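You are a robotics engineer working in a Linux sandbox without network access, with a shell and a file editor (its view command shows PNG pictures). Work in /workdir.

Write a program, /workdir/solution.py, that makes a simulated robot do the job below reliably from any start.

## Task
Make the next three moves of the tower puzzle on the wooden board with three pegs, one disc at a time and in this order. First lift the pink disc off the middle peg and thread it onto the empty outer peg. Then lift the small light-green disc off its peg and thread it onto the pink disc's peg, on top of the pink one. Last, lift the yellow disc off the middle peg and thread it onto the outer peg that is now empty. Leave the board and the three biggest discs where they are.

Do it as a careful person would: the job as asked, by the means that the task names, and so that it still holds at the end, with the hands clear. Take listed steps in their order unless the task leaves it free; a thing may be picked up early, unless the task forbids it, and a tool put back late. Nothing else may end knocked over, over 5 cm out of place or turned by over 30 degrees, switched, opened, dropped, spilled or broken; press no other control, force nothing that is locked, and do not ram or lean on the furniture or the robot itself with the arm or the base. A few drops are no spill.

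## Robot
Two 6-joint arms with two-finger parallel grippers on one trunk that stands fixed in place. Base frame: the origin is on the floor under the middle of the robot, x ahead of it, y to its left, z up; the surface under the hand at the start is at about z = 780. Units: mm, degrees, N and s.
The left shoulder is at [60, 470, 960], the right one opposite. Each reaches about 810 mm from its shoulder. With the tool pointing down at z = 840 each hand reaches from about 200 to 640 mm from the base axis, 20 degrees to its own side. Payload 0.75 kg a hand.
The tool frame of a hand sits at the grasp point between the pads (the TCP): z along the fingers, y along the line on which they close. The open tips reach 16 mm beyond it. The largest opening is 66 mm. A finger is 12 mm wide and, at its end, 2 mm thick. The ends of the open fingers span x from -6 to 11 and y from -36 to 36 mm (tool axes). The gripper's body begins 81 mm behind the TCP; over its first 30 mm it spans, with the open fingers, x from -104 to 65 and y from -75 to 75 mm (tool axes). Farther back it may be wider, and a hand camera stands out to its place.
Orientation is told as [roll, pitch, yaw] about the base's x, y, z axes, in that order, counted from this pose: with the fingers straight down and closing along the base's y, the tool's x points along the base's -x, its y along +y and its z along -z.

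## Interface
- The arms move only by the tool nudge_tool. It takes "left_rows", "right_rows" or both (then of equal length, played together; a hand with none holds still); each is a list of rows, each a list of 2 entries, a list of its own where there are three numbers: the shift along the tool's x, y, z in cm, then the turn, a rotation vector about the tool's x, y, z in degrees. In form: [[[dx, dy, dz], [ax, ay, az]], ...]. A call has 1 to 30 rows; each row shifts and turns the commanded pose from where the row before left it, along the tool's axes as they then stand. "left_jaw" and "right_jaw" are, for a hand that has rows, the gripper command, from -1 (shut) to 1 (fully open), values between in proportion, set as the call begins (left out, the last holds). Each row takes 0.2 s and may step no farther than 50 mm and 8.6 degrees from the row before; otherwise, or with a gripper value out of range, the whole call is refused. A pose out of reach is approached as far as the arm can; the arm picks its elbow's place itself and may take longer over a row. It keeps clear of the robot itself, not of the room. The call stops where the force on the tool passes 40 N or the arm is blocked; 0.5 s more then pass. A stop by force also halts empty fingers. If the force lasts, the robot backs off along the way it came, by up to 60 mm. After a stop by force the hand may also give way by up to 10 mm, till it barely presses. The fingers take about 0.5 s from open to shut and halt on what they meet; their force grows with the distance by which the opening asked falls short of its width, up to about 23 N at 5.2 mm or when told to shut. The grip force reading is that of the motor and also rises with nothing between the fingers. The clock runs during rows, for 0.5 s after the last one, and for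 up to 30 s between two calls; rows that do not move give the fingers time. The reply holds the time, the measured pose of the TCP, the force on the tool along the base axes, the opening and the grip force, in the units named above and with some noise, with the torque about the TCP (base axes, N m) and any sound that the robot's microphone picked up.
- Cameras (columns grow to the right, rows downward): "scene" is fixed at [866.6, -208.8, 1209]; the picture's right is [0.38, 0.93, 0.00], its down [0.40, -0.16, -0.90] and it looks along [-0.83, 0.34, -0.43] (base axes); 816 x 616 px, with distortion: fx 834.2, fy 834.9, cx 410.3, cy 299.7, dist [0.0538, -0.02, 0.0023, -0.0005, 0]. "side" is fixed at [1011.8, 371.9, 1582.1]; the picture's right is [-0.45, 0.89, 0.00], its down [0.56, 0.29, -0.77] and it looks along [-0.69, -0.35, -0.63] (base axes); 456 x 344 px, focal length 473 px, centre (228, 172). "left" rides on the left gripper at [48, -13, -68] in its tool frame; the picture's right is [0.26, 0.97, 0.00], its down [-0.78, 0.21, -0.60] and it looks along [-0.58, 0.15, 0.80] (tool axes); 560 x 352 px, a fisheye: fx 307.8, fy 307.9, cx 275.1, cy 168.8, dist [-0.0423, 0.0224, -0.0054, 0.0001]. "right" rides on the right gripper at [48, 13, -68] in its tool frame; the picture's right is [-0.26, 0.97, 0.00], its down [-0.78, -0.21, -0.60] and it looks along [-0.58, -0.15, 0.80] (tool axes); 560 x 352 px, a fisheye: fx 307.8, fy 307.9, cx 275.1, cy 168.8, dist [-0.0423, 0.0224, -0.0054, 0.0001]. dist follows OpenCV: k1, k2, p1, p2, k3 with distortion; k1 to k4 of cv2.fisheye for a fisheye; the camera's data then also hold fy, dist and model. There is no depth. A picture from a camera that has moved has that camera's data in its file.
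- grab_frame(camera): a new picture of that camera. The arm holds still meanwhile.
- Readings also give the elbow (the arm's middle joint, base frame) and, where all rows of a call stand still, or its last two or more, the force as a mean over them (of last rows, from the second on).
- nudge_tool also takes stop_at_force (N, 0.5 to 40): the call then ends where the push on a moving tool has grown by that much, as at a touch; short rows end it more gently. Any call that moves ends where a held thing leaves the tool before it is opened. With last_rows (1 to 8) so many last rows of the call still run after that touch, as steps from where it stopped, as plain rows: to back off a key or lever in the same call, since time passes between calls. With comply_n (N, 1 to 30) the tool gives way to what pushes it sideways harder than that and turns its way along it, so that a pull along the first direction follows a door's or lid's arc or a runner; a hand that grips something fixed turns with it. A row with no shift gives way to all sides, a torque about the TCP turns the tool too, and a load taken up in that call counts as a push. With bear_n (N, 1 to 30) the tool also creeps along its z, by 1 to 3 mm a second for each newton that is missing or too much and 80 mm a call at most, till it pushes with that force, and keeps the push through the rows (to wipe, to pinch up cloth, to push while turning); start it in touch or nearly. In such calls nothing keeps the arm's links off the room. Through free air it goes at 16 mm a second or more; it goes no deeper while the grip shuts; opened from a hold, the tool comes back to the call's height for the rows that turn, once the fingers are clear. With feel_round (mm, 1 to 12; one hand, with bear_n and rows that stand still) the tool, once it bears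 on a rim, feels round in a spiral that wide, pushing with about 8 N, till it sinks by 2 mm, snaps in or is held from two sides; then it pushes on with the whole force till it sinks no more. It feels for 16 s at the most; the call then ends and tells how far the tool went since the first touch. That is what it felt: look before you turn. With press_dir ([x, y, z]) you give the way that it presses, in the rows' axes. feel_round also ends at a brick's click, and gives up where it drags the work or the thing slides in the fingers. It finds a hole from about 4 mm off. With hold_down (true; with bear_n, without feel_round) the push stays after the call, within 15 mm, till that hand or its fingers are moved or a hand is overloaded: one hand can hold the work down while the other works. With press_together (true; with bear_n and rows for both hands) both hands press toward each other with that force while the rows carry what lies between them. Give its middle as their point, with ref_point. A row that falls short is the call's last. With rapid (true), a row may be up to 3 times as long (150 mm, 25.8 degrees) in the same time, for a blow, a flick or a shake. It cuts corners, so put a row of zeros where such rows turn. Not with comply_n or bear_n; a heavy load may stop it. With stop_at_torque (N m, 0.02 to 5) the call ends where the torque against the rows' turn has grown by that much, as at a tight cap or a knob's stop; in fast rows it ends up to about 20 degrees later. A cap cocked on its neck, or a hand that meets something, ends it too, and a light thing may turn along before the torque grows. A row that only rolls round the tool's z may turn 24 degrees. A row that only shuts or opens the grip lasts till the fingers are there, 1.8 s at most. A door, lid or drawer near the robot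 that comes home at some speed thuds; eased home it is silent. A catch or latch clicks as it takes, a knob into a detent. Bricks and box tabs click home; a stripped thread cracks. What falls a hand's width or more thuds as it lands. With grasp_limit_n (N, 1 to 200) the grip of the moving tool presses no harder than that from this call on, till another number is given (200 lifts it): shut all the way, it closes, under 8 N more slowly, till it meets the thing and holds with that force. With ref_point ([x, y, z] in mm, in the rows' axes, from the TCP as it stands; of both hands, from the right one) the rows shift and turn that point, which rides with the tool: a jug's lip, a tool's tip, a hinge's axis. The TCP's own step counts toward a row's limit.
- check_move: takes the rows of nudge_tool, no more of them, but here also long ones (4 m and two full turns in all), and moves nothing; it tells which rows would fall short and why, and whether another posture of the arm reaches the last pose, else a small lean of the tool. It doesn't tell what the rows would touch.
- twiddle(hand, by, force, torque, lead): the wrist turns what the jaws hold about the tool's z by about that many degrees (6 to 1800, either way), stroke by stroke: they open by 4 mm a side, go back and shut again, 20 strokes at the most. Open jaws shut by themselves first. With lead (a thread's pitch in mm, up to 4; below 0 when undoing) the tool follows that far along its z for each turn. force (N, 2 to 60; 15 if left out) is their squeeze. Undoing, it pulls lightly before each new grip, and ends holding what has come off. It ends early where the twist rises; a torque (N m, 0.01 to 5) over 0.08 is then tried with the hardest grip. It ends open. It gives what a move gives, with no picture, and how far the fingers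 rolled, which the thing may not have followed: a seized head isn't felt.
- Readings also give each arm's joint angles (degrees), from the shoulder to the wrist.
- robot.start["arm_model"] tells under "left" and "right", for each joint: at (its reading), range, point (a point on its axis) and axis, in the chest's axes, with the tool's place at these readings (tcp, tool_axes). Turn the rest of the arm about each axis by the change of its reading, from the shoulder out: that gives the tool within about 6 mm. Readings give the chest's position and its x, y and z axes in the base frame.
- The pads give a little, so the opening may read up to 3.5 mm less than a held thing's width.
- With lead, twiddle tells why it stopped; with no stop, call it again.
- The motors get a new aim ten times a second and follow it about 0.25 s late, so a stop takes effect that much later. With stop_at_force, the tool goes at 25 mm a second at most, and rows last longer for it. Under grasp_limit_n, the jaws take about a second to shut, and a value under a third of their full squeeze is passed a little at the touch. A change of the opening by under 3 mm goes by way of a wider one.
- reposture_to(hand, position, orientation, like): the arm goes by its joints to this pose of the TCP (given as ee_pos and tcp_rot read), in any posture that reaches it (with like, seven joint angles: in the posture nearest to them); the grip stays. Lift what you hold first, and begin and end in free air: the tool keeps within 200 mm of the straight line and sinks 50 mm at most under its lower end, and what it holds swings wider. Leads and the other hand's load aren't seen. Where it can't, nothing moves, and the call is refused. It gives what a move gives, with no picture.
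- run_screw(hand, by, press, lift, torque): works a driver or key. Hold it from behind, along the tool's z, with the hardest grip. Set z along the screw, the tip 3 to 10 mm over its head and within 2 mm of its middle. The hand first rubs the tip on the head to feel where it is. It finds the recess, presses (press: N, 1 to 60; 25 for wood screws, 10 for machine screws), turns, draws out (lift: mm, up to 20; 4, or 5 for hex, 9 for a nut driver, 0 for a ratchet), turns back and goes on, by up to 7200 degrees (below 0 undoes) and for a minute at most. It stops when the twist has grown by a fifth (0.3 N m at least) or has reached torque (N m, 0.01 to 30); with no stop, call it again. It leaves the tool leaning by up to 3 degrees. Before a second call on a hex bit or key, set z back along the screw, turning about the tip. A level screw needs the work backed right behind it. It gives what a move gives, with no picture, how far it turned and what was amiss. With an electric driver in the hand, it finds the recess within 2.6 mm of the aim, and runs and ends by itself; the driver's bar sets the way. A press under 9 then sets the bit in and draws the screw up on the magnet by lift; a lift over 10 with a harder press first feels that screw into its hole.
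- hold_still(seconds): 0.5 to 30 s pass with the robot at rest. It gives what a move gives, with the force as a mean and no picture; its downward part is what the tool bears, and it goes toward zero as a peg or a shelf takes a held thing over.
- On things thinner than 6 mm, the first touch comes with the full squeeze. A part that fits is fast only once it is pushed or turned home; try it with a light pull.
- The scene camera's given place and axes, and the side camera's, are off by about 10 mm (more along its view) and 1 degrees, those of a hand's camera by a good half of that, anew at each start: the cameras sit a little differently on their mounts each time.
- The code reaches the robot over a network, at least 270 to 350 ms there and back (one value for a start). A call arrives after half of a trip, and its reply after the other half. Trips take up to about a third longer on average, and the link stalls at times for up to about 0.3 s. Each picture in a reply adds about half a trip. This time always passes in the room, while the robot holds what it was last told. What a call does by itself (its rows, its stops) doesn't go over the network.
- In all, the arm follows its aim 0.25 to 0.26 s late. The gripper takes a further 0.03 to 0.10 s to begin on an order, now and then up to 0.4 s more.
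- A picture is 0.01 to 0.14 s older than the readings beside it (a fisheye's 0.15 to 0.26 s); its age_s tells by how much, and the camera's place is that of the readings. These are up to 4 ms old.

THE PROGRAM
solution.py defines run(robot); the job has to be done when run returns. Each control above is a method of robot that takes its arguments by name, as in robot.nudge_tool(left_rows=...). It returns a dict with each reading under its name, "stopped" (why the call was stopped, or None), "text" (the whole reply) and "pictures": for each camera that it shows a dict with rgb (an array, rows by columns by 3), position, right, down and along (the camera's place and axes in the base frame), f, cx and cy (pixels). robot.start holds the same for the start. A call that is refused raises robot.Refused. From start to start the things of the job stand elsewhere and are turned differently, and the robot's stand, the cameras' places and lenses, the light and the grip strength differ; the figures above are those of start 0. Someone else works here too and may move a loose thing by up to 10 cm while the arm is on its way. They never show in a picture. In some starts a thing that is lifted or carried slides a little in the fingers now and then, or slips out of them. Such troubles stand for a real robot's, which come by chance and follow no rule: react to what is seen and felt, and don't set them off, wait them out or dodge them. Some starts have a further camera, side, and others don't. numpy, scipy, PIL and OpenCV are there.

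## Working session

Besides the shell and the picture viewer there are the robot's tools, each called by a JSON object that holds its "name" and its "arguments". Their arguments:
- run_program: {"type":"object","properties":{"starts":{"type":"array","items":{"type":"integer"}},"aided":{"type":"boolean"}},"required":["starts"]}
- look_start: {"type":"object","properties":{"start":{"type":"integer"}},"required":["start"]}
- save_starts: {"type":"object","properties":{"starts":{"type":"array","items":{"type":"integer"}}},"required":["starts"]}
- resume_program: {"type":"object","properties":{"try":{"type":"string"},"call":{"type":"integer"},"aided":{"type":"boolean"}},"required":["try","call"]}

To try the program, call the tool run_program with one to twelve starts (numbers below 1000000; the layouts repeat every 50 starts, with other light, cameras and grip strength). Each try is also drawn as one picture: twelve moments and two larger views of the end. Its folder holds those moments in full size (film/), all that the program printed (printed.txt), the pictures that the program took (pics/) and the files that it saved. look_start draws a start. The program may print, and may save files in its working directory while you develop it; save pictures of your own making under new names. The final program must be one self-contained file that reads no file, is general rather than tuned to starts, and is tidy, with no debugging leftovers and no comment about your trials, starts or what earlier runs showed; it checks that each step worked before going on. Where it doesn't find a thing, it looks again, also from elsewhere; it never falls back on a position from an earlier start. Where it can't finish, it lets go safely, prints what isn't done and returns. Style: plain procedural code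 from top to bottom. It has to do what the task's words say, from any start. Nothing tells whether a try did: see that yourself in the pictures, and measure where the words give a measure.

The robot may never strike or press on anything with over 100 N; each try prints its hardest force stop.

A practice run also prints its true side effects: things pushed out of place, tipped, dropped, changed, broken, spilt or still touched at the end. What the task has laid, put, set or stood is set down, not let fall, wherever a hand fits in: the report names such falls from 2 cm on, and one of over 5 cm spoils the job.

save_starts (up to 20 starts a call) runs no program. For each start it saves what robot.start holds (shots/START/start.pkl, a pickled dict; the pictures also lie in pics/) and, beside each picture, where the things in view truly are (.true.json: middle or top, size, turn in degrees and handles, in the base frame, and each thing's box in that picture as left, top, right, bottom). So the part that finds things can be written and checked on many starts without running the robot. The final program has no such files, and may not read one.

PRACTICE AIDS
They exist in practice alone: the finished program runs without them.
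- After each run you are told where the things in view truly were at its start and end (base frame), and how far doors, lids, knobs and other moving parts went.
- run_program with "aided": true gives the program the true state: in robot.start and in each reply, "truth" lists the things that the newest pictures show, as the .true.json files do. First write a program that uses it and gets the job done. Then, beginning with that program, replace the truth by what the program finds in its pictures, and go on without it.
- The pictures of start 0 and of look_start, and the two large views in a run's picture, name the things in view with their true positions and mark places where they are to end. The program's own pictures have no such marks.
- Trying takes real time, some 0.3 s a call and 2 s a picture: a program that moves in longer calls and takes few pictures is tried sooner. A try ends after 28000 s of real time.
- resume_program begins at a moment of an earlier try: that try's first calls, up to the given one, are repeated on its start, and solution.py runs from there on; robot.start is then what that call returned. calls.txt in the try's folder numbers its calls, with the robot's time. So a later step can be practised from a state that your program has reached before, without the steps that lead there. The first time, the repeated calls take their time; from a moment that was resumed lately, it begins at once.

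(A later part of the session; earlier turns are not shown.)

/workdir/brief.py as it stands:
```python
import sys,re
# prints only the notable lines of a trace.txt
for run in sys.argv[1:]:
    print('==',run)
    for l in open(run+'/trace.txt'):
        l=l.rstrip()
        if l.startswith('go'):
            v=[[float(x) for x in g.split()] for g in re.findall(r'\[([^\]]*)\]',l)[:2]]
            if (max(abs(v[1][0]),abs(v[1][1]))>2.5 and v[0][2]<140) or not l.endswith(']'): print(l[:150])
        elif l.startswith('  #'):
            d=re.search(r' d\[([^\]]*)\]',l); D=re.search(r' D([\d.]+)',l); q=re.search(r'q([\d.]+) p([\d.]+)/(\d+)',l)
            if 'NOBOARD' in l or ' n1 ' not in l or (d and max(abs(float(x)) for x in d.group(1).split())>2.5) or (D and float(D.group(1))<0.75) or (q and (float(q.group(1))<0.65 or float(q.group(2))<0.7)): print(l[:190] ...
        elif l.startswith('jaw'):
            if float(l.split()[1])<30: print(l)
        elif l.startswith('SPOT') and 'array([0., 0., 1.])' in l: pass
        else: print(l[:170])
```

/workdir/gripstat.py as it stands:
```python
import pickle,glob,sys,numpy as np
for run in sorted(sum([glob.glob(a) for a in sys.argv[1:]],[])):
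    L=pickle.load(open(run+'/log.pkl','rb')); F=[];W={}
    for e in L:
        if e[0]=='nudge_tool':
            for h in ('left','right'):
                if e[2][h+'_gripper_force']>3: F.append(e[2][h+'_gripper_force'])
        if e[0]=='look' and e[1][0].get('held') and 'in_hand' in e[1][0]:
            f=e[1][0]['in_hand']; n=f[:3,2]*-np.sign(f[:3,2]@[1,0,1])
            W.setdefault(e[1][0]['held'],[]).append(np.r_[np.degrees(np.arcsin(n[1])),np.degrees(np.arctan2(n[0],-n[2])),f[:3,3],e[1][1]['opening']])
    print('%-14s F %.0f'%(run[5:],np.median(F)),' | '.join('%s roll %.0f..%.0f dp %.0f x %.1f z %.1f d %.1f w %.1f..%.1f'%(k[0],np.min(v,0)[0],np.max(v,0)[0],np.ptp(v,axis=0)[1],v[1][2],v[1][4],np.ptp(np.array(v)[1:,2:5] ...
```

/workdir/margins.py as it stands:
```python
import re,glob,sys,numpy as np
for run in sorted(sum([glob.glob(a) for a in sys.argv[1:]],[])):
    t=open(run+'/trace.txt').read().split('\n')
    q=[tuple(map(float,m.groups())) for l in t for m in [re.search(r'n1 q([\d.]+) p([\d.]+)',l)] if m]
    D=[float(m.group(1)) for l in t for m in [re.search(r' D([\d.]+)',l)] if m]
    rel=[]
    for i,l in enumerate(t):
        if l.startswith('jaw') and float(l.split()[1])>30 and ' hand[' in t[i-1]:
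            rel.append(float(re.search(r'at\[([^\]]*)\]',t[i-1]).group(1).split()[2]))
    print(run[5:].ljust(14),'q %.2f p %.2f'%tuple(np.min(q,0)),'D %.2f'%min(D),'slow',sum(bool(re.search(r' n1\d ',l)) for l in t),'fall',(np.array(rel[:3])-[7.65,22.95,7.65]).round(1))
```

{"name": "run_program", "arguments": {"starts": [4036,4003,4010,4030,4028,4032,4035,4038,4040,4042,4044,4046]}}

```text
start 4036: the program ran to its end; ended at 249 s after 177 calls; force stops 0; side effects: none; picture: runs/025_start4036/film.png
truly, at the start (base frame, mm): pink disc middle [421.0, -179.0, 861.0], turned -22.0 degrees; left peg top [424.0, -111.0, 792.0], turned -92.0 degrees; small green disc middle [418.0, -247.0, 800.0], turned -90.0 degrees; yellow disc middle [421.0, -180.0, 846.0], turned -39.0 degrees; right peg top [418.0, -247.0, 792.0], turned -92.0 degrees; large green disc middle [421.0, -179.0, 831.0], turned -56.0 degrees; orange disc middle [421.0, -179.0, 815.0], turned -73.0 degrees; blue disc middle [421.0, -180.0, 800.0], turned -90.0 degrees; wooden peg board middle [421.0, -179.0, 852.0], turned -92.0 degrees; terminal cover middle [553.0, 217.0, 816.0], turned to -0.0 degrees (shut 0.0, open 85.0)
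truly, at the end (base frame, mm): pink disc middle [424.0, -114.0, 800.0], turned -50.0 degrees; left peg top [424.0, -114.0, 792.0], turned -93.0 degrees; small green disc middle [424.0, -116.0, 815.0], turned -117.0 degrees; yellow disc middle [418.0, -251.0, 800.0], turned 13.0 degrees; right peg top [418.0, -250.0, 792.0], turned -93.0 degrees; red stop button middle [580.0, 323.0, 869.0], slid to 0.0 (shut 0.0, open 4.0); large green disc middle [421.0, -183.0, 831.0], turned -56.0 degrees; orange disc middle [422.0, -182.0, 815.0], turned -73.0 degrees; blue disc middle [421.0, -183.0, 800.0], turned -90.0 degrees; wooden peg board middle [421.0, -182.0, 852.0], turned -93.0 degrees; terminal cover middle [553.0, 217.0, 816.0], turned to -0.0 degrees (shut 0.0, open 85.0); servo plug middle [660.0, 431.0, 821.0], turned -8.0 degrees; small grey parts bag middle [642.0, 411.0, 786.0]; black capacitor middle [685.0, 308.0, 863.0], turned -90.0 degrees; servo drive middle [667.0, 481.0, 819.0], turned -98.0 degrees; power unit middle [623.0, 264.0, 818.0], turned -90.0 degrees
truly, parts that move: terminal cover turns from 0 (shut) to 85 (open) degrees: -0 at the start, -0 to -0 on the way, -0 at the end; red stop button slides from 0 (shut) to 4 (open) mm: 0 at the start, 0 to 0 on the way, 0 at the end
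#175 All three moves are made.
#177 real time 454

start 4003: the program ran to its end; ended at 259 s after 179 calls; force stops 0; side effects: none; picture: runs/025_start4003/film.png
truly, at the start (base frame, mm): pink disc middle [258.0, 75.0, 861.0], turned -22.0 degrees; left peg top [261.0, 143.0, 792.0], turned -92.0 degrees; small green disc middle [255.0, 7.0, 800.0], turned -90.0 degrees; yellow disc middle [258.0, 75.0, 846.0], turned -39.0 degrees; right peg top [255.0, 7.0, 792.0], turned -92.0 degrees; large green disc middle [258.0, 75.0, 831.0], turned -56.0 degrees; orange disc middle [258.0, 75.0, 815.0], turned -73.0 degrees; blue disc middle [258.0, 74.0, 800.0], turned -90.0 degrees; wooden peg board middle [258.0, 75.0, 852.0], turned -92.0 degrees; red stop button middle [580.0, 423.0, 869.0], slid to 0.0 (shut 0.0, open 4.0); terminal cover middle [553.0, 317.0, 816.0], turned to -0.0 degrees (shut 0.0, open 85.0); power unit middle [623.0, 364.0, 818.0], turned -90.0 degrees; black capacitor middle [685.0, 408.0, 863.0], turned -90.0 degrees; mains cord middle [673.0, -21.0, 783.0]; servo plug middle [660.0, 532.0, 821.0], turned -8.0 degrees; small grey parts bag middle [642.0, 511.0, 786.0]
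truly, at the end (base frame, mm): pink disc middle [265.0, 144.0, 800.0], turned -38.0 degrees; left peg top [265.0, 143.0, 792.0], turned -93.0 degrees; small green disc middle [265.0, 144.0, 815.0], turned -160.0 degrees; yellow disc middle [258.0, 7.0, 800.0], turned -5.0 degrees; right peg top [257.0, 7.0, 792.0], turned -93.0 degrees; terminal cover middle [553.0, 317.0, 816.0], turned to -0.0 degrees (shut 0.0, open 85.0); power unit middle [623.0, 364.0, 818.0], turned -90.0 degrees; black capacitor middle [685.0, 408.0, 863.0], turned -90.0 degrees; large green disc middle [262.0, 75.0, 831.0], turned -58.0 degrees; orange disc middle [262.0, 75.0, 815.0], turned -75.0 degrees; blue disc middle [261.0, 75.0, 800.0], turned -91.0 degrees; wooden peg board middle [261.0, 75.0, 852.0], turned -93.0 degrees
truly, parts that move: red stop button slides from 0 (shut) to 4 (open) mm: 0 at the start, 0 to 0 on the way, 0 at the end; terminal cover turns from 0 (shut) to 85 (open) degrees: -0 at the start, -0 to -0 on the way, -0 at the end
#177 All three moves are made.
#179 real time 453

start 4010: the program ran to its end; ended at 240 s after 173 calls; force stops 0; side effects: none; picture: runs/025_start4010/film.png
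truly, at the start (base frame, mm): pink disc middle [289.0, 25.0, 861.0], turned -22.0 degrees; left peg top [292.0, 93.0, 792.0], turned -92.0 degrees; small green disc middle [286.0, -43.0, 800.0], turned -90.0 degrees; yellow disc middle [290.0, 25.0, 846.0], turned -39.0 degrees; right peg top [286.0, -43.0, 792.0], turned -92.0 degrees; large green disc middle [289.0, 25.0, 831.0], turned -56.0 degrees; orange disc middle [289.0, 25.0, 815.0], turned -73.0 degrees; blue disc middle [289.0, 24.0, 800.0], turned -90.0 degrees; wooden peg board middle [289.0, 25.0, 852.0], turned -92.0 degrees; terminal cover middle [553.0, 267.0, 816.0], turned to -0.0 degrees (shut 0.0, open 85.0); red stop button middle [580.0, 373.0, 869.0], slid to 0.0 (shut 0.0, open 4.0); mains cord middle [673.0, -71.0, 783.0]
truly, at the end (base frame, mm): pink disc middle [290.0, 91.0, 800.0], turned -41.0 degrees; left peg top [291.0, 92.0, 792.0], turned -92.0 degrees; small green disc middle [290.0, 93.0, 815.0], turned -119.0 degrees; yellow disc middle [285.0, -43.0, 800.0], turned -24.0 degrees; right peg top [286.0, -44.0, 792.0], turned -92.0 degrees; red stop button middle [580.0, 373.0, 869.0], slid to 0.0 (shut 0.0, open 4.0); terminal cover middle [553.0, 267.0, 816.0], turned to -0.0 degrees (shut 0.0, open 85.0); black capacitor middle [685.0, 358.0, 863.0], turned -90.0 degrees; power unit middle [623.0, 314.0, 818.0], turned -90.0 degrees; servo drive middle [667.0, 531.0, 819.0], turned -98.0 degrees
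truly, parts that move: terminal cover turns from 0 (shut) to 85 (open) degrees: -0 at the start, -0 to -0 on the way, -0 at the end; red stop button slides from 0 (shut) to 4 (open) mm: 0 at the start, 0 to 0 on the way, 0 at the end
#171 All three moves are made.
#173 real time 422

start 4030: the program ran to its end; ended at 257 s after 167 calls; force stops 0; side effects: none; picture: runs/025_start4030/film.png
truly, at the start (base frame, mm): pink disc middle [471.0, -186.0, 861.0], turned -22.0 degrees; left peg top [474.0, -118.0, 792.0], turned -92.0 degrees; small green disc middle [468.0, -254.0, 800.0], turned -90.0 degrees; yellow disc middle [472.0, -186.0, 846.0], turned -39.0 degrees; right peg top [468.0, -254.0, 792.0], turned -92.0 degrees; large green disc middle [471.0, -186.0, 831.0], turned -56.0 degrees; orange disc middle [471.0, -186.0, 815.0], turned -73.0 degrees; blue disc middle [471.0, -187.0, 800.0], turned -90.0 degrees; wooden peg board middle [471.0, -186.0, 852.0], turned -92.0 degrees; terminal cover middle [603.0, 217.0, 816.0], turned to -0.0 degrees (shut 0.0, open 85.0)
truly, at the end (base frame, mm): pink disc middle [474.0, -118.0, 800.0], turned -46.0 degrees; left peg top [474.0, -120.0, 792.0], turned -92.0 degrees; small green disc middle [473.0, -120.0, 815.0], turned -120.0 degrees; yellow disc middle [469.0, -256.0, 800.0], turned 20.0 degrees; right peg top [468.0, -256.0, 792.0], turned -92.0 degrees; large green disc middle [470.0, -188.0, 831.0], turned -56.0 degrees; orange disc middle [471.0, -187.0, 815.0], turned -73.0 degrees; red stop button middle [630.0, 323.0, 869.0], slid to 0.0 (shut 0.0, open 4.0); blue disc middle [470.0, -188.0, 800.0], turned -90.0 degrees; wooden peg board middle [471.0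, -188.0, 852.0], turned -92.0 degrees; terminal cover middle [603.0, 217.0, 816.0], turned to -0.0 degrees (shut 0.0, open 85.0)
truly, parts that move: terminal cover turns from 0 (shut) to 85 (open) degrees: -0 at the start, -0 to -0 on the way, -0 at the end; red stop button slides from 0 (shut) to 4 (open) mm: 0 at the start, 0 to 0 on the way, 0 at the end
#165 All three moves are made.
#167 real time 449

start 4028: the program ran to its end; ended at 260 s after 174 calls; force stops 0; side effects: none; picture: runs/025_start4028/film.png
truly, at the start (base frame, mm): pink disc middle [421.0, 10.0, 861.0], turned -22.0 degrees; left peg top [424.0, 78.0, 792.0], turned -92.0 degrees; small green disc middle [418.0, -58.0, 800.0], turned -90.0 degrees; yellow disc middle [422.0, 9.0, 846.0], turned -39.0 degrees; right peg top [418.0, -58.0, 792.0], turned -92.0 degrees; large green disc middle [421.0, 10.0, 831.0], turned -56.0 degrees; orange disc middle [422.0, 10.0, 815.0], turned -73.0 degrees; blue disc middle [421.0, 9.0, 800.0], turned -90.0 degrees; wooden peg board middle [421.0, 10.0, 852.0], turned -92.0 degrees; terminal cover middle [553.0, 317.0, 816.0], turned to -0.0 degrees (shut 0.0, open 85.0); mains cord middle [673.0, -21.0, 783.0]; red stop button middle [581.0, 423.0, 869.0], slid to 0.0 (shut 0.0, open 4.0)
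truly, at the end (base frame, mm): pink disc middle [424.0, 77.0, 800.0], turned -42.0 degrees; left peg top [424.0, 78.0, 792.0], turned -92.0 degrees; small green disc middle [424.0, 77.0, 815.0], turned -101.0 degrees; yellow disc middle [419.0, -59.0, 800.0], turned -28.0 degrees; right peg top [418.0, -58.0, 792.0], turned -92.0 degrees; red stop button middle [581.0, 423.0, 869.0], slid to 0.0 (shut 0.0, open 4.0); terminal cover middle [553.0, 317.0, 816.0], turned to -0.0 degrees (shut 0.0, open 85.0); black capacitor middle [685.0, 408.0, 863.0], turned -90.0 degrees; power unit middle [623.0, 364.0, 818.0], turned -90.0 degrees
truly, parts that move: terminal cover turns from 0 (shut) to 85 (open) degrees: -0 at the start, -0 to -0 on the way, -0 at the end; red stop button slides from 0 (shut) to 4 (open) mm: 0 at the start, 0 to 0 on the way, 0 at the end
#172 All three moves are made.
#174 real time 456

start 4032: the program ran to its end; ended at 256 s after 179 calls; force stops 0; side effects: none; picture: runs/025_start4032/film.png
truly, at the start (base frame, mm): pink disc middle [373.0, 25.0, 861.0], turned -22.0 degrees; left peg top [376.0, 93.0, 792.0], turned -92.0 degrees; small green disc middle [370.0, -43.0, 800.0], turned -90.0 degrees; yellow disc middle [374.0, 24.0, 846.0], turned -39.0 degrees; right peg top [370.0, -43.0, 792.0], turned -92.0 degrees; large green disc middle [373.0, 25.0, 831.0], turned -56.0 degrees; orange disc middle [374.0, 25.0, 815.0], turned -73.0 degrees; blue disc middle [373.0, 24.0, 800.0], turned -90.0 degrees; wooden peg board middle [373.0, 25.0, 852.0], turned -92.0 degrees; terminal cover middle [553.0, 267.0, 816.0], turned to -0.0 degrees (shut 0.0, open 85.0); red stop button middle [580.0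, 373.0, 869.0], slid to 0.0 (shut 0.0, open 4.0); mains cord middle [673.0, -71.0, 783.0]; power unit middle [623.0, 314.0, 818.0], turned -90.0 degrees
truly, at the end (base frame, mm): pink disc middle [376.0, 90.0, 800.0], turned -41.0 degrees; left peg top [375.0, 89.0, 792.0], turned -92.0 degrees; small green disc middle [375.0, 89.0, 815.0], turned -105.0 degrees; yellow disc middle [369.0, -46.0, 800.0], turned -30.0 degrees; right peg top [370.0, -47.0, 792.0], turned -92.0 degrees; red stop button middle [580.0, 373.0, 869.0], slid to 0.0 (shut 0.0, open 4.0); terminal cover middle [553.0, 267.0, 816.0], turned to -0.0 degrees (shut 0.0, open 85.0); power unit middle [623.0, 314.0, 818.0], turned -90.0 degrees; servo drive middle [667.0, 531.0, 819.0], turned -98.0 degrees
truly, parts that move: terminal cover turns from 0 (shut) to 85 (open) degrees: -0 at the start, -0 to -0 on the way, -0 at the end; red stop button slides from 0 (shut) to 4 (open) mm: 0 at the start, 0 to 0 on the way, 0 at the end
#177 All three moves are made.
#179 real time 487

start 4035: the program ran to its end; ended at 248 s after 164 calls; force stops 0; side effects: none; picture: runs/025_start4035/film.png
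truly, at the start (base frame, mm): pink disc middle [421.0, 32.0, 861.0], turned -22.0 degrees; left peg top [424.0, 100.0, 792.0], turned -92.0 degrees; small green disc middle [418.0, -36.0, 800.0], turned -90.0 degrees; yellow disc middle [422.0, 32.0, 846.0], turned -39.0 degrees; right peg top [418.0, -36.0, 792.0], turned -92.0 degrees; large green disc middle [421.0, 32.0, 831.0], turned -56.0 degrees; orange disc middle [421.0, 32.0, 815.0], turned -73.0 degrees; blue disc middle [421.0, 31.0, 800.0], turned -90.0 degrees; wooden peg board middle [421.0, 32.0, 852.0], turned -92.0 degrees; terminal cover middle [553.0, 217.0, 816.0], turned to -0.0 degrees (shut 0.0, open 85.0); red stop button middle [580.0, 323.0, 869.0], slid to 0.0 (shut 0.0, open 4.0); power unit middle [623.0, 264.0, 818.0], turned -90.0 degrees; black capacitor middle [685.0, 308.0, 863.0], turned -90.0 degrees; mains cord middle [673.0, -121.0, 783.0]; small grey parts bag middle [642.0, 411.0, 786.0]
truly, at the end (base frame, mm): pink disc middle [426.0, 102.0, 800.0], turned -32.0 degrees; left peg top [424.0, 102.0, 792.0], turned -93.0 degrees; small green disc middle [422.0, 103.0, 815.0], turned -112.0 degrees; yellow disc middle [418.0, -35.0, 800.0], turned -32.0 degrees; right peg top [417.0, -34.0, 792.0], turned -93.0 degrees; red stop button middle [580.0, 323.0, 869.0], slid to 0.0 (shut 0.0, open 4.0); terminal cover middle [553.0, 217.0, 816.0], turned to -0.0 degrees (shut 0.0, open 85.0); servo plug middle [660.0, 432.0, 821.0], turned -8.0 degrees; black capacitor middle [685.0, 308.0, 863.0], turned -90.0 degrees; servo drive middle [667.0, 481.0, 819.0], turned -98.0 degrees; power unit middle [623.0, 264.0, 818.0], turned -90.0 degrees
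truly, parts that move: terminal cover turns from 0 (shut) to 85 (open) degrees: -0 at the start, -0 to -0 on the way, -0 at the end; red stop button slides from 0 (shut) to 4 (open) mm: 0 at the start, 0 to 0 on the way, 0 at the end
#162 All three moves are made.
#164 real time 427

start 4038: the program ran to its end; ended at 232 s after 161 calls; force stops 0; side effects: none; picture: runs/025_start4038/film.png
truly, at the start (base frame, mm): pink disc middle [338.0, 25.0, 861.0], turned -22.0 degrees; left peg top [341.0, 93.0, 792.0], turned -92.0 degrees; small green disc middle [335.0, -43.0, 800.0], turned -90.0 degrees; yellow disc middle [339.0, 24.0, 846.0], turned -39.0 degrees; right peg top [335.0, -43.0, 792.0], turned -92.0 degrees; large green disc middle [338.0, 25.0, 831.0], turned -56.0 degrees; orange disc middle [339.0, 25.0, 815.0], turned -73.0 degrees; blue disc middle [338.0, 24.0, 800.0], turned -90.0 degrees; wooden peg board middle [338.0, 25.0, 852.0], turned -92.0 degrees; terminal cover middle [553.0, 267.0, 816.0], turned to -0.0 degrees (shut 0.0, open 85.0); mains cord middle [673.0, -71.0, 783.0]; red stop button middle [580.0, 373.0, 869.0], slid to 0.0 (shut 0.0, open 4.0); power unit middle [623.0, 314.0, 818.0], turned -90.0 degrees; black capacitor middle [685.0, 358.0, 863.0], turned -90.0 degrees
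truly, at the end (base frame, mm): pink disc middle [341.0, 90.0, 800.0], turned -40.0 degrees; left peg top [341.0, 90.0, 792.0], turned -93.0 degrees; small green disc middle [340.0, 89.0, 815.0], turned -120.0 degrees; yellow disc middle [335.0, -44.0, 800.0], turned -30.0 degrees; right peg top [335.0, -46.0, 792.0], turned -93.0 degrees; red stop button middle [580.0, 373.0, 869.0], slid to 0.0 (shut 0.0, open 4.0); terminal cover middle [553.0, 267.0, 816.0], turned to -0.0 degrees (shut 0.0, open 85.0); black capacitor middle [685.0, 358.0, 863.0], turned -90.0 degrees; power unit middle [623.0, 314.0, 818.0], turned -90.0 degrees; servo drive middle [667.0, 531.0, 819.0], turned -98.0 degrees
truly, parts that move: terminal cover turns from 0 (shut) to 85 (open) degrees: -0 at the start, -0 to -0 on the way, -0 at the end; red stop button slides from 0 (shut) to 4 (open) mm: 0 at the start, 0 to 0 on the way, 0 at the end
#159 All three moves are made.
#161 real time 411

start 4040: the program ran to its end; ended at 258 s after 175 calls; force stops 0; side effects: none; picture: runs/025_start4040/film.png
truly, at the start (base frame, mm): pink disc middle [421.0, -17.0, 861.0], turned -22.0 degrees; left peg top [424.0, 51.0, 792.0], turned -92.0 degrees; small green disc middle [418.0, -85.0, 800.0], turned -90.0 degrees; yellow disc middle [421.0, -18.0, 846.0], turned -39.0 degrees; right peg top [418.0, -85.0, 792.0], turned -92.0 degrees; large green disc middle [421.0, -17.0, 831.0], turned -56.0 degrees; orange disc middle [421.0, -17.0, 815.0], turned -73.0 degrees; blue disc middle [421.0, -18.0, 800.0], turned -90.0 degrees; wooden peg board middle [421.0, -17.0, 852.0], turned -92.0 degrees; terminal cover middle [553.0, 317.0, 816.0], turned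 to -0.0 degrees (shut 0.0, open 85.0); mains cord middle [673.0, -21.0, 783.0]
truly, at the end (base frame, mm): pink disc middle [424.0, 51.0, 800.0], turned -37.0 degrees; left peg top [424.0, 50.0, 792.0], turned -93.0 degrees; small green disc middle [422.0, 50.0, 815.0], turned -96.0 degrees; yellow disc middle [418.0, -87.0, 800.0], turned -24.0 degrees; right peg top [418.0, -86.0, 792.0], turned -93.0 degrees; terminal cover middle [553.0, 317.0, 816.0], turned to -0.0 degrees (shut 0.0, open 85.0); black capacitor middle [685.0, 408.0, 863.0], turned -90.0 degrees; power unit middle [623.0, 364.0, 818.0], turned -90.0 degrees
truly, parts that move: terminal cover turns from 0 (shut) to 85 (open) degrees: -0 at the start, -0 to -0 on the way, -0 at the end; red stop button slides from 0 (shut) to 4 (open) mm: 0 at the start, 0 to 0 on the way, 0 at the end
#173 All three moves are made.
#175 real time 451

start 4042: the program ran to its end; ended at 239 s after 161 calls; force stops 0; side effects: none; picture: runs/025_start4042/film.png
truly, at the start (base frame, mm): pink disc middle [421.0, 74.0, 861.0], turned -22.0 degrees; left peg top [424.0, 142.0, 792.0], turned -92.0 degrees; small green disc middle [418.0, 6.0, 800.0], turned -90.0 degrees; yellow disc middle [422.0, 73.0, 846.0], turned -39.0 degrees; right peg top [418.0, 6.0, 792.0], turned -92.0 degrees; large green disc middle [421.0, 74.0, 831.0], turned -56.0 degrees; orange disc middle [422.0, 74.0, 815.0], turned -73.0 degrees; blue disc middle [421.0, 73.0, 800.0], turned -90.0 degrees; wooden peg board middle [421.0, 74.0, 852.0], turned -92.0 degrees; terminal cover middle [553.0, 267.0, 816.0], turned to -0.0 degrees (shut 0.0, open 85.0)
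truly, at the end (base frame, mm): pink disc middle [423.0, 140.0, 800.0], turned -40.0 degrees; left peg top [423.0, 141.0, 792.0], turned -92.0 degrees; small green disc middle [421.0, 141.0, 815.0], turned -115.0 degrees; yellow disc middle [418.0, 5.0, 800.0], turned -24.0 degrees; right peg top [418.0, 5.0, 792.0], turned -92.0 degrees; red stop button middle [580.0, 373.0, 869.0], slid to 0.0 (shut 0.0, open 4.0); terminal cover middle [553.0, 267.0, 816.0], turned to -0.0 degrees (shut 0.0, open 85.0); black capacitor middle [685.0, 358.0, 863.0], turned -90.0 degrees; power unit middle [623.0, 314.0, 818.0], turned -90.0 degrees; large green disc middle [420.0, 73.0, 831.0], turned -56.0 degrees; servo drive middle [667.0, 531.0, 819.0], turned -98.0 degrees; orange disc middle [421.0, 74.0, 815.0], turned -73.0 degrees; blue disc middle [420.0, 73.0, 800.0], turned -90.0 degrees; wooden peg board middle [421.0, 73.0, 852.0], turned -92.0 degrees
truly, parts that move: terminal cover turns from 0 (shut) to 85 (open) degrees: -0 at the start, -0 to -0 on the way, -0 at the end; red stop button slides from 0 (shut) to 4 (open) mm: 0 at the start, 0 to 0 on the way, 0 at the end
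#159 All three moves are made.
#161 real time 448

start 4044: the program ran to its end; ended at 239 s after 165 calls; force stops 0; side effects: none; picture: runs/025_start4044/film.png
truly, at the start (base frame, mm): pink disc middle [421.0, -58.0, 861.0], turned -22.0 degrees; left peg top [424.0, 10.0, 792.0], turned -92.0 degrees; small green disc middle [418.0, -126.0, 800.0], turned -90.0 degrees; yellow disc middle [421.0, -59.0, 846.0], turned -39.0 degrees; right peg top [418.0, -126.0, 792.0], turned -92.0 degrees; large green disc middle [421.0, -58.0, 831.0], turned -56.0 degrees; orange disc middle [421.0, -58.0, 815.0], turned -73.0 degrees; blue disc middle [421.0, -59.0, 800.0], turned -90.0 degrees; wooden peg board middle [421.0, -58.0, 852.0], turned -92.0 degrees; terminal cover middle [553.0, 267.0, 816.0], turned to -0.0 degrees (shut 0.0, open 85.0); mains cord middle [673.0, -71.0, 783.0]; red stop button middle [580.0, 373.0, 869.0], slid to 0.0 (shut 0.0, open 4.0); power unit middle [623.0, 314.0, 818.0], turned -90.0 degrees
truly, at the end (base frame, mm): pink disc middle [425.0, 11.0, 800.0], turned -31.0 degrees; left peg top [426.0, 11.0, 792.0], turned -93.0 degrees; small green disc middle [425.0, 10.0, 815.0], turned -116.0 degrees; yellow disc middle [420.0, -127.0, 800.0], turned -25.0 degrees; right peg top [419.0, -125.0, 792.0], turned -93.0 degrees; red stop button middle [580.0, 373.0, 869.0], slid to 0.0 (shut 0.0, open 4.0); terminal cover middle [553.0, 267.0, 816.0], turned to -0.0 degrees (shut 0.0, open 85.0); black capacitor middle [685.0, 358.0, 863.0], turned -90.0 degrees; power unit middle [623.0, 314.0, 818.0], turned -90.0 degrees; servo drive middle [667.0, 531.0, 819.0], turned -98.0 degrees; large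 green disc middle [422.0, -58.0, 831.0], turned -56.0 degrees; orange disc middle [423.0, -57.0, 815.0], turned -74.0 degrees
truly, parts that move: terminal cover turns from 0 (shut) to 85 (open) degrees: -0 at the start, -0 to -0 on the way, -0 at the end; red stop button slides from 0 (shut) to 4 (open) mm: 0 at the start, 0 to 0 on the way, 0 at the end
#163 All three moves are made.
#165 real time 444

start 4046: the program ran to its end; ended at 243 s after 158 calls; force stops 0; side effects: none; picture: runs/025_start4046/film.png
truly, at the start (base frame, mm): pink disc middle [421.0, -81.0, 861.0], turned -22.0 degrees; left peg top [424.0, -13.0, 792.0], turned -92.0 degrees; small green disc middle [418.0, -149.0, 800.0], turned -90.0 degrees; yellow disc middle [421.0, -82.0, 846.0], turned -39.0 degrees; right peg top [418.0, -149.0, 792.0], turned -92.0 degrees; large green disc middle [421.0, -81.0, 831.0], turned -56.0 degrees; orange disc middle [421.0, -81.0, 815.0], turned -73.0 degrees; blue disc middle [421.0, -82.0, 800.0], turned -90.0 degrees; wooden peg board middle [421.0, -81.0, 852.0], turned -92.0 degrees; terminal cover middle [553.0, 217.0, 816.0], turned to -0.0 degrees (shut 0.0, open 85.0); red stop button middle [580.0, 323.0, 869.0], slid to 0.0 (shut 0.0, open 4.0); power unit middle [623.0, 264.0, 818.0], turned -90.0 degrees; black capacitor middle [685.0, 308.0, 863.0], turned -90.0 degrees; mains cord middle [673.0, -121.0, 783.0]
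truly, at the end (base frame, mm): pink disc middle [424.0, -13.0, 800.0], turned -42.0 degrees; left peg top [424.0, -14.0, 792.0], turned -92.0 degrees; small green disc middle [423.0, -14.0, 815.0], turned -110.0 degrees; yellow disc middle [419.0, -148.0, 800.0], turned -24.0 degrees; right peg top [418.0, -150.0, 792.0], turned -92.0 degrees; red stop button middle [580.0, 323.0, 869.0], slid to 0.0 (shut 0.0, open 4.0); terminal cover middle [553.0, 217.0, 816.0], turned to -0.0 degrees (shut 0.0, open 85.0); servo plug middle [660.0, 431.0, 821.0], turned -8.0 degrees; large green disc middle [421.0, -82.0, 831.0], turned -56.0 degrees; black capacitor middle [685.0, 308.0, 863.0], turned -90.0 degrees; servo drive middle [667.0, 481.0, 819.0], turned -98.0 degrees; orange disc middle [422.0, -81.0, 815.0], turned -73.0 degrees; power unit middle [623.0, 264.0, 818.0], turned -90.0 degrees; blue disc middle [421.0, -82.0, 800.0], turned -90.0 degrees; wooden peg board middle [421.0, -82.0, 852.0], turned -92.0 degrees
truly, parts that move: terminal cover turns from 0 (shut) to 85 (open) degrees: -0 at the start, -0 to -0 on the way, -0 at the end; red stop button slides from 0 (shut) to 4 (open) mm: 0 at the start, 0 to 0 on the way, 0 at the end
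#156 All three moves are made.
#158 real time 450
```

```bash
cd /workdir; python3 brief.py runs/025_start4036 runs/025_start4003 runs/025_start4030 | cut -c1-170; python3 margins.py 'runs/025*' | tail -30; python3 gripstat.py 'runs/025*' | tail -15
```

```text
== runs/025_start4036
room scene (array([ 421.7, -181. ]), np.float64(-2.5))
mount [ 0.1 -3.5  7.9]
PLAN pick pink right 1.3 lean 40 heading -0 roll 0 board [ 422.6 -180. ] err -0.6 [ 2.   1.  -2.6]
  #9 n1 q1.00 p1.00/130 at[-12.2  -4.1 154.4] d[-0.1 -3.1 -1.8]
mount [-0.  -3.6  7.8]
jaw 0.0 -> 38.5 7.4 t 35.4
PLAN put 1.2 lean 39 heading -30 roll -0
PLAN put 1.2 lean 39 heading -30 roll -0
  #56 n1 q0.98 p0.95/138 at[-93.6  -3.  188.8] d[-0.2  3.4  3.1]
PLAN pick light-green right 3.0 lean 45 heading 10 roll 0 board [ 423.3 -179.6] err -0.5 [ 1.9  1.  -2.3]
go [  0.  -68.    8.2] [ 2.6 -2.3  0.3]
jaw 0.0 -> 33.2 7.2 t 115.8
PLAN put 0.3 lean 45 heading -15 roll -0
PLAN put 0.3 lean 45 heading -15 roll -0
  #120 n1 q0.96 p0.97/138 at[-93.6  -2.3 187.2] d[0.2 3.6 2.6]
PLAN pick yellow right 5.7 lean 50 heading -0 roll 0 board [ 422.3 -179.8] err -0.7 [ 1.9  1.  -1.6]
  #125 n1 q1.00 p1.00/115 at[-12.4  -3.2 154.4] d[ 0.2 -2.6 -2.7]
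jaw 0.0 -> 42.9 7.2 t 191.5
PLAN put 4.5 lean 50 heading 55 roll 0
  #150 n1 q0.99 p0.98/50 at[-95.1   1.7 181.8] d[-0.2  2.9  2.4] D1.00 tilt[35.8  2.6] hand[ 4.8 -0.  11.8] w42.9
  #152 n1 q0.95 p1.00/100 at[  1.2 -79.6 166.2] d[ 6.4 -2.8  3.2] D0.90 tilt[ 0.5 -0.3] hand[ 5.  -0.1 11.9] w42.9
PLAN put 4.3 lean 50 heading 55 roll 0
  #175 n1 q0.99 p0.99/141 at[-95.1   3.5 183.1] d[-5.6  6.7 -0.4]
All three moves are made.
real time 454
== runs/025_start4003
room scene (array([261.7,  72.4]), np.float64(-1.2))
mount [-3.9  0.3  0.4]
  #4 n1 q0.98 p0.99/111 at[-95.6  -8.7 172.4] d[-3.3 -6.5 -4. ]
PLAN pick pink left 14.7 lean 30 heading -0 roll 0 board [264.8  78.6] err -4.1 [-1.   2.1  2.5]
PLAN pick pink right inf none board [264.8  78.6] err 0.0 [0. 0. 0.]
  #10 n1 q0.99 p0.99/120 at[ -8.7   2.8 157.2] d[ 1.   3.6 -1.7]
mount [-4.   0.3  0.4]
jaw 0.0 -> 38.4 8.2 t 39.0
PLAN put 7.9 lean 29 heading -20 roll 0
PLAN put 9.0 lean 30 heading -20 roll -0
go [ 0.  68.  43.9] [2.6 0.4 0.4]
  #59 n1 q0.98 p0.97/155 at[-97.5 -13.9 177.5] d[-0.5 -9.  -0.7]
PLAN pick light-green left 10.7 lean 30 heading 50 roll 0 board [266.8  81.8] err -4.4 [-0.9  2.   3.8]
PLAN pick light-green right inf none board [266.8  81.8] err 0.0 [0. 0. 0.]
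  #64 n1 q0.98 p1.00/92 at[ -2.4 -72.4 160.7] d[ 5.1  5.3 -2.5]
jaw 0.0 -> 33.1 7.2 t 116.7
PLAN put 2.4 lean 30 heading -20 roll -0
  #95 n1 q1.00 p1.00/120 at[-18.9  71.4 164.8] d[-7.2 -0.7  3.2] D1.00 tilt[ 0.4 -0.4] hand[ 5.3  0.2 10.1] w33.1
PLAN put 3.0 lean 30 heading -20 roll -0
  #120 n1 q0.92 p0.97/143 at[-93.6 -12.4 177.1] d[ 0.1 -9.6 -0.7]
PLAN pick yellow left 14.6 lean 35 heading -0 roll 0 board [266.6  81. ] err -4.5 [-1.   2.   3.9]
PLAN pick yellow right 16.4 lean 45 heading 5 roll 0 board [266.6  81. ] err 0.0 [0. 0. 0.]
  #126 n1 q1.00 p1.00/124 at[-11.    6.2 154. ] d[ 0.1  6.3 -1.9]
jaw 0.0 -> 42.9 7.6 t 195.4
PLAN put 14.6 lean 31 heading 50 roll 0
  #148 n1 q0.98 p0.98/65 at[ -2.7 -79.  155.7] d[ 5.4 -1.5 -0.7] D0.99 tilt[3.1 2.8] hand[ 3.5  0.1 11.8] w42.9
PLAN put 18.9 lean 31 heading 40 roll -0
  #177 n1 q0.97 p0.97/120 at[-98.9  -6.4 184.6] d[-5.  -6.5  0.3]
All three moves are made.
real time 453
== runs/025_start4030
room scene (array([ 464.1, -176. ]), np.float64(-1.5))
mount [-4.9  0.5 -3.1]
  #5 n1 q0.98 p0.94/104 at[-92.9   2.3 181.9] d[-3.5  5.5  0.6]
PLAN pick pink right 1.3 lean 40 heading -5 roll 0 board [ 467.5 -182.1] err 0.6 [-1.7  0.1  0.5]
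  #11 n1 q1.00 p1.00/94 at[-12.    3.6 160. ] d[1.  2.8 1.5]
mount [-5.   0.4 -3. ]
jaw 0.0 -> 37.8 9.1 t 36.8
PLAN put 1.5 lean 40 heading -30 roll 0
PLAN put 1.4 lean 40 heading -30 roll 0
  #50 n1 q0.98 p0.95/102 at[-93.7  -5.2 184.2] d[ 0.2 -4.2 -3.2]
PLAN pick light-green right 4.6 lean 50 heading 5 roll 0 board [ 467.4 -182. ] err 0.2 [-1.7  0.2  0.6]
  #56 n1 q1.00 p1.00/30 at[ -9.6 -65.7 164.4] d[2.4 4.5 2.4]
jaw 0.0 -> 33.6 8.7 t 115.1
PLAN put 0.2 lean 49 heading -10 roll 0
  #89 n1 q1.00 p1.00/145 at[-13.2  69.8 158.2] d[-2.9 -0.6  2. ] D1.00 tilt[1.3 8.2] hand[ 5.5 -0.1 10.7] w32.6
PLAN put 2.1 lean 50 heading -15 roll 9
  #112 n1 q0.95 p0.94/101 at[-92.1  -7.8 181.7] d[-0.3 -6.1 -4.3]
PLAN pick yellow right 4.7 lean 45 heading -5 roll 0 board [ 466.8 -183.5] err 0.4 [-1.7  0.2  0.6]
  #118 n1 q1.00 p1.00/81 at[-11.4   4.7 160.3] d[0.7 3.7 2.7]
jaw 0.0 -> 43.5 5.5 t 200.1
PLAN put 4.7 lean 44 heading 55 roll -0
  #144 n12 q0.85 p0.94/90 at[-12.8 -72.8 157. ] d[-5.3  5.5 -5.2] D0.95 tilt[ 2.  -0.4] hand[ 4.1 -0.2 11.7] w43.5
PLAN put 5.3 lean 44 heading 55 roll -0
  #165 n12 q0.99 p0.97/110 at[-88.2 -16.9 180.9] d[  2.7 -14.   -0.1]
All three moves are made.
real time 449
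025_start4003  q 0.77 p 0.93 D 0.92 slow 0 fall [-0.4  0.4  2. ]
025_start4010  q 0.82 p 0.92 D 0.93 slow 2 fall [1.7 0.6 0.3]
025_start4028  q 0.87 p 0.85 D 0.83 slow 0 fall [1.3 0.2 1.5]
025_start4030  q 0.85 p 0.93 D 0.91 slow 2 fall [0.5 0.9 1.4]
025_start4032  q 0.89 p 0.89 D 0.86 slow 1 fall [1.  0.4 0.3]
025_start4035  q 0.91 p 0.90 D 0.94 slow 1 fall [0.9 1.1 1. ]
025_start4036  q 0.78 p 0.91 D 0.82 slow 0 fall [0.3 0.4 0.7]
025_start4038  q 0.93 p 0.93 D 0.90 slow 0 fall [1.5 1.4 0.9]
025_start4040  q 0.91 p 0.93 D 0.92 slow 2 fall [2.2 0.4 0.2]
025_start4042  q 0.89 p 0.94 D 0.91 slow 0 fall [-0.1  0.2  2. ]
025_start4044  q 0.87 p 0.82 D 0.84 slow 0 fall [0.8 0.2 0.2]
025_start4046  q 0.90 p 0.94 D 0.86 slow 0 fall [1.2 0.1 1.4]
025_start4003  F 8 p roll -0..1 dp 5 x 5.0 z 10.7 d 1.0 w 37.8..38.4 | l roll -0..1 dp 2 x 5.7 z 9.8 d 0.8 w 33.1..33.1 | y roll -0..1 dp 4 x 3.7 z 11.8 d 0.6 w 42.6..42.9
025_start4010  F 7 p roll -0..0 dp 1 x 2.2 z 10.0 d 0.5 w 38.3..38.4 | l roll -1..3 dp 4 x 3.9 z 13.4 d 1.1 w 33.0..33.1 | y roll -0..0 dp 1 x 4.3 z 10.9 d 0.8 w 43.0..43.1
025_start4028  F 7 p roll -0..0 dp 1 x 5.2 z 11.8 d 0.3 w 38.6..38.6 | l roll -0..1 dp 2 x 4.5 z 11.4 d 0.7 w 33.9..33.9 | y roll -0..1 dp 1 x 2.5 z 11.1 d 0.4 w 42.3..42.9
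025_start4030  F 6 p roll -0..0 dp 1 x 5.6 z 9.7 d 0.7 w 37.8..37.8 | l roll -0..10 dp 1 x 5.1 z 9.9 d 1.9 w 32.6..33.6 | y roll -0..-0 dp 1 x 3.7 z 11.4 d 0.6 w 43.5..43.5
025_start4032  F 7 p roll -0..0 dp 2 x 4.5 z 9.3 d 0.4 w 38.4..38.4 | l roll -1..1 dp 2 x 4.0 z 11.7 d 0.9 w 33.6..33.6 | y roll -0..-0 dp 2 x 5.1 z 11.2 d 0.4 w 42.9..42.9
025_start4035  F 7 p roll -0..1 dp 1 x 4.3 z 11.0 d 0.4 w 37.7..38.6 | l roll -0..1 dp 2 x 4.3 z 10.8 d 1.0 w 33.2..33.7 | y roll -0..0 dp 1 x 5.9 z 11.8 d 0.3 w 42.5..42.8
025_start4036  F 7 p roll -0..0 dp 1 x 4.4 z 10.3 d 0.4 w 38.4..38.5 | l roll -0..1 dp 2 x 6.4 z 11.5 d 0.9 w 33.2..33.2 | y roll 0..1 dp 0 x 4.7 z 11.8 d 0.4 w 42.7..42.9
025_start4038  F 8 p roll 0..1 dp 1 x 3.2 z 9.8 d 0.3 w 38.2..38.2 | l roll -0..7 dp 2 x 4.4 z 12.4 d 1.2 w 32.7..33.1 | y roll -0..0 dp 1 x 4.2 z 10.4 d 0.4 w 42.8..43.0
025_start4040  F 7 p roll 0..1 dp 1 x 2.9 z 10.0 d 0.5 w 38.4..38.4 | l roll -0..1 dp 2 x 3.7 z 11.8 d 0.9 w 33.5..33.5 | y roll 0..0 dp 1 x 4.5 z 11.1 d 0.2 w 43.0..43.0
025_start4042  F 8 p roll -0..0 dp 1 x 6.4 z 12.9 d 0.5 w 38.4..38.4 | l roll -1..1 dp 3 x 5.3 z 10.5 d 1.1 w 32.8..32.8 | y roll 0..0 dp 1 x 1.5 z 10.6 d 0.3 w 42.8..42.8
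025_start4044  F 9 p roll 0..0 dp 1 x 6.3 z 11.4 d 0.7 w 38.2..38.2 | l roll -0..1 dp 3 x 5.3 z 11.0 d 1.6 w 32.8..32.8 | y roll -0..0 dp 0 x 4.0 z 11.5 d 0.4 w 42.8..42.8
025_start4046  F 8 p roll -0..0 dp 3 x 3.5 z 10.1 d 0.5 w 38.6..38.6 | l roll -0..1 dp 2 x 4.5 z 10.6 d 0.5 w 33.4..33.4 | y roll -0..0 dp 1 x 2.1 z 11.8 d 0.4 w 42.8..42.8
```

View /workdir/runs/025_start4036/film.png

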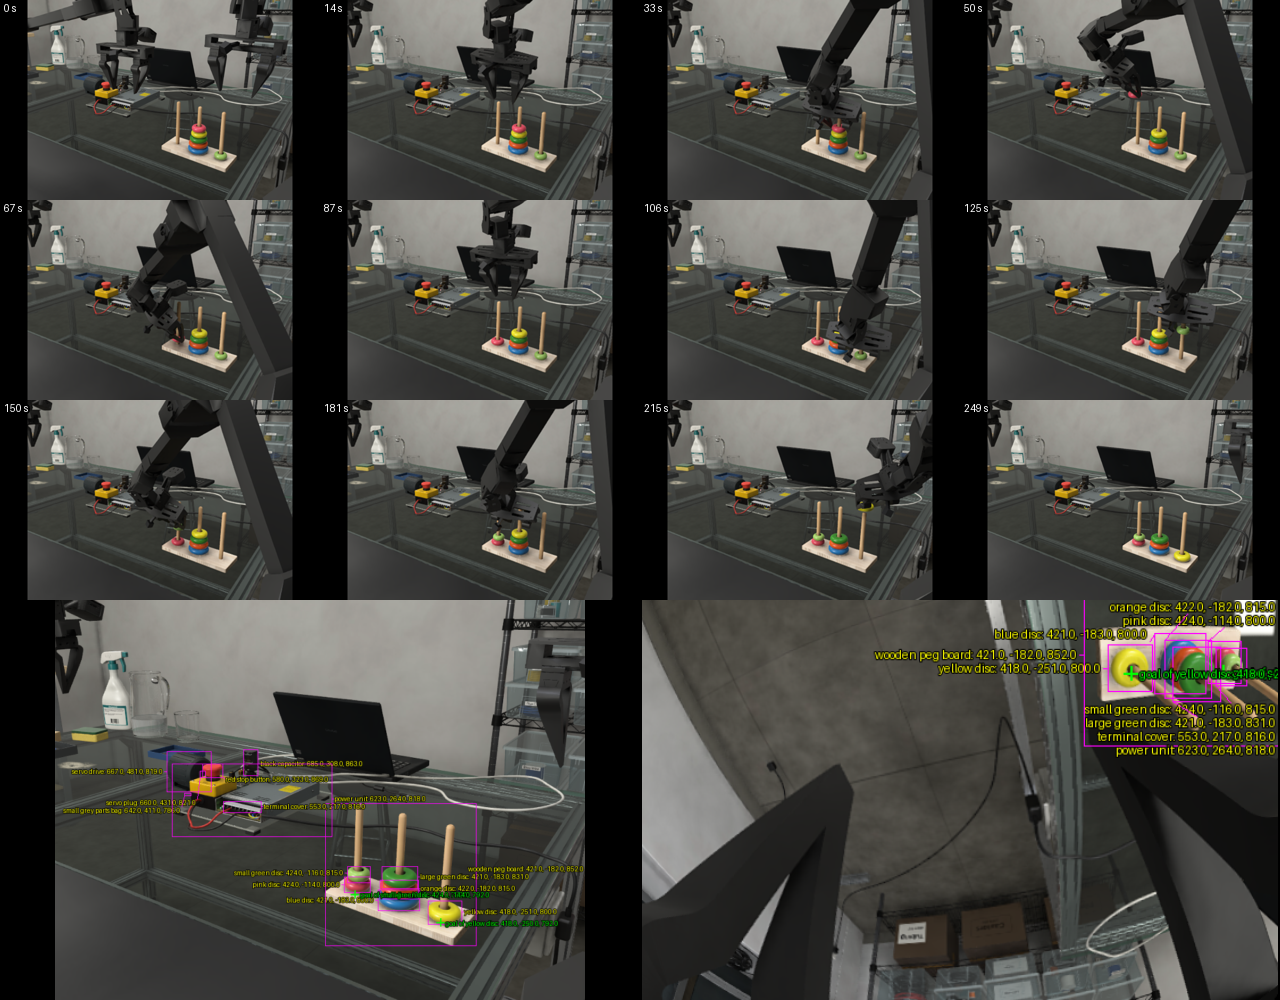

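```bash
cd /workdir && awk 'length>120{print FILENAME": "FNR": "$0}' parts/[a-e]_*.py; grep -n "rise" parts/c_vision.py
```

```text
parts/c_vision.py: 9:     rho, z = (np.r_[rho, rho], np.r_[high - rise, low + rise]) if round_below else (np.r_[rho, radius], np.r_[high - rise, low])
parts/c_vision.py: 140:             if any(0 < np.linalg.norm(centre - frame[:3, 3]) < 32 and frame[2, 3] < centre[2] for frame in discs.values()):
parts/c_vision.py: 419:             covered = cv2.fillConvexPoly(np.zeros(gain.shape, np.uint8), cv2.convexHull(np.round(pixels).astype(np.int32)), 1)
parts/c_vision.py: 442:             other = fit_disc(picture, view, discs, name, search_disc(picture, view, frame, name, shift, swing), (3, 3, 6))
parts/d_arm.py: 26:     arm.update(command=arm["joints"], read_when_seen=np.eye(4), stated_mount=inverse(arm["read"]) @ camera_pose(picture),
parts/d_arm.py: 137:         lead = np.where(change != 0, np.sign(change) * half, np.clip(commands[-1] - joints + middle, -0.8 * half, 0.8 * half))
parts/d_arm.py: 205:     columns += [(frame[:3, 3], DISC_RADIUS[name], frame[2, 3] + DISC_THICK / 2, DISC_ROUND) for name, frame in discs.items()]
parts/e_job.py: 318:         trouble = careful_step(robot, job, np.r_[axis[:2], now + (height - now) / (int(abs(height - now) / stretch) + 1)])
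parts/e_job.py: 358:     rotation = plan_put(job["arm"], job["board"], stacked_discs(job), job["held"], lowest, job["in_hand"], present=present)[1]
parts/e_job.py: 471:     job = {"stacks": {peg: list(names) for peg, names in FIRST_STACKS.items()}, "stray": {}, "held": None, "board": None,
8:    rho, rise = radius - rounding * (1 - np.cos(arc)), rounding * (1 - np.sin(arc))
9:    rho, z = (np.r_[rho, rho], np.r_[high - rise, low + rise]) if round_below else (np.r_[rho, radius], np.r_[high - rise, low])
498:            rise = lookup(slope, pixels)
499:            across = np.abs(np.sum(rise * edges["normals"], -1))
500:            along = np.abs(np.sum(rise * edges["normals"][:, ::-1] * [1, -1], -1))
```

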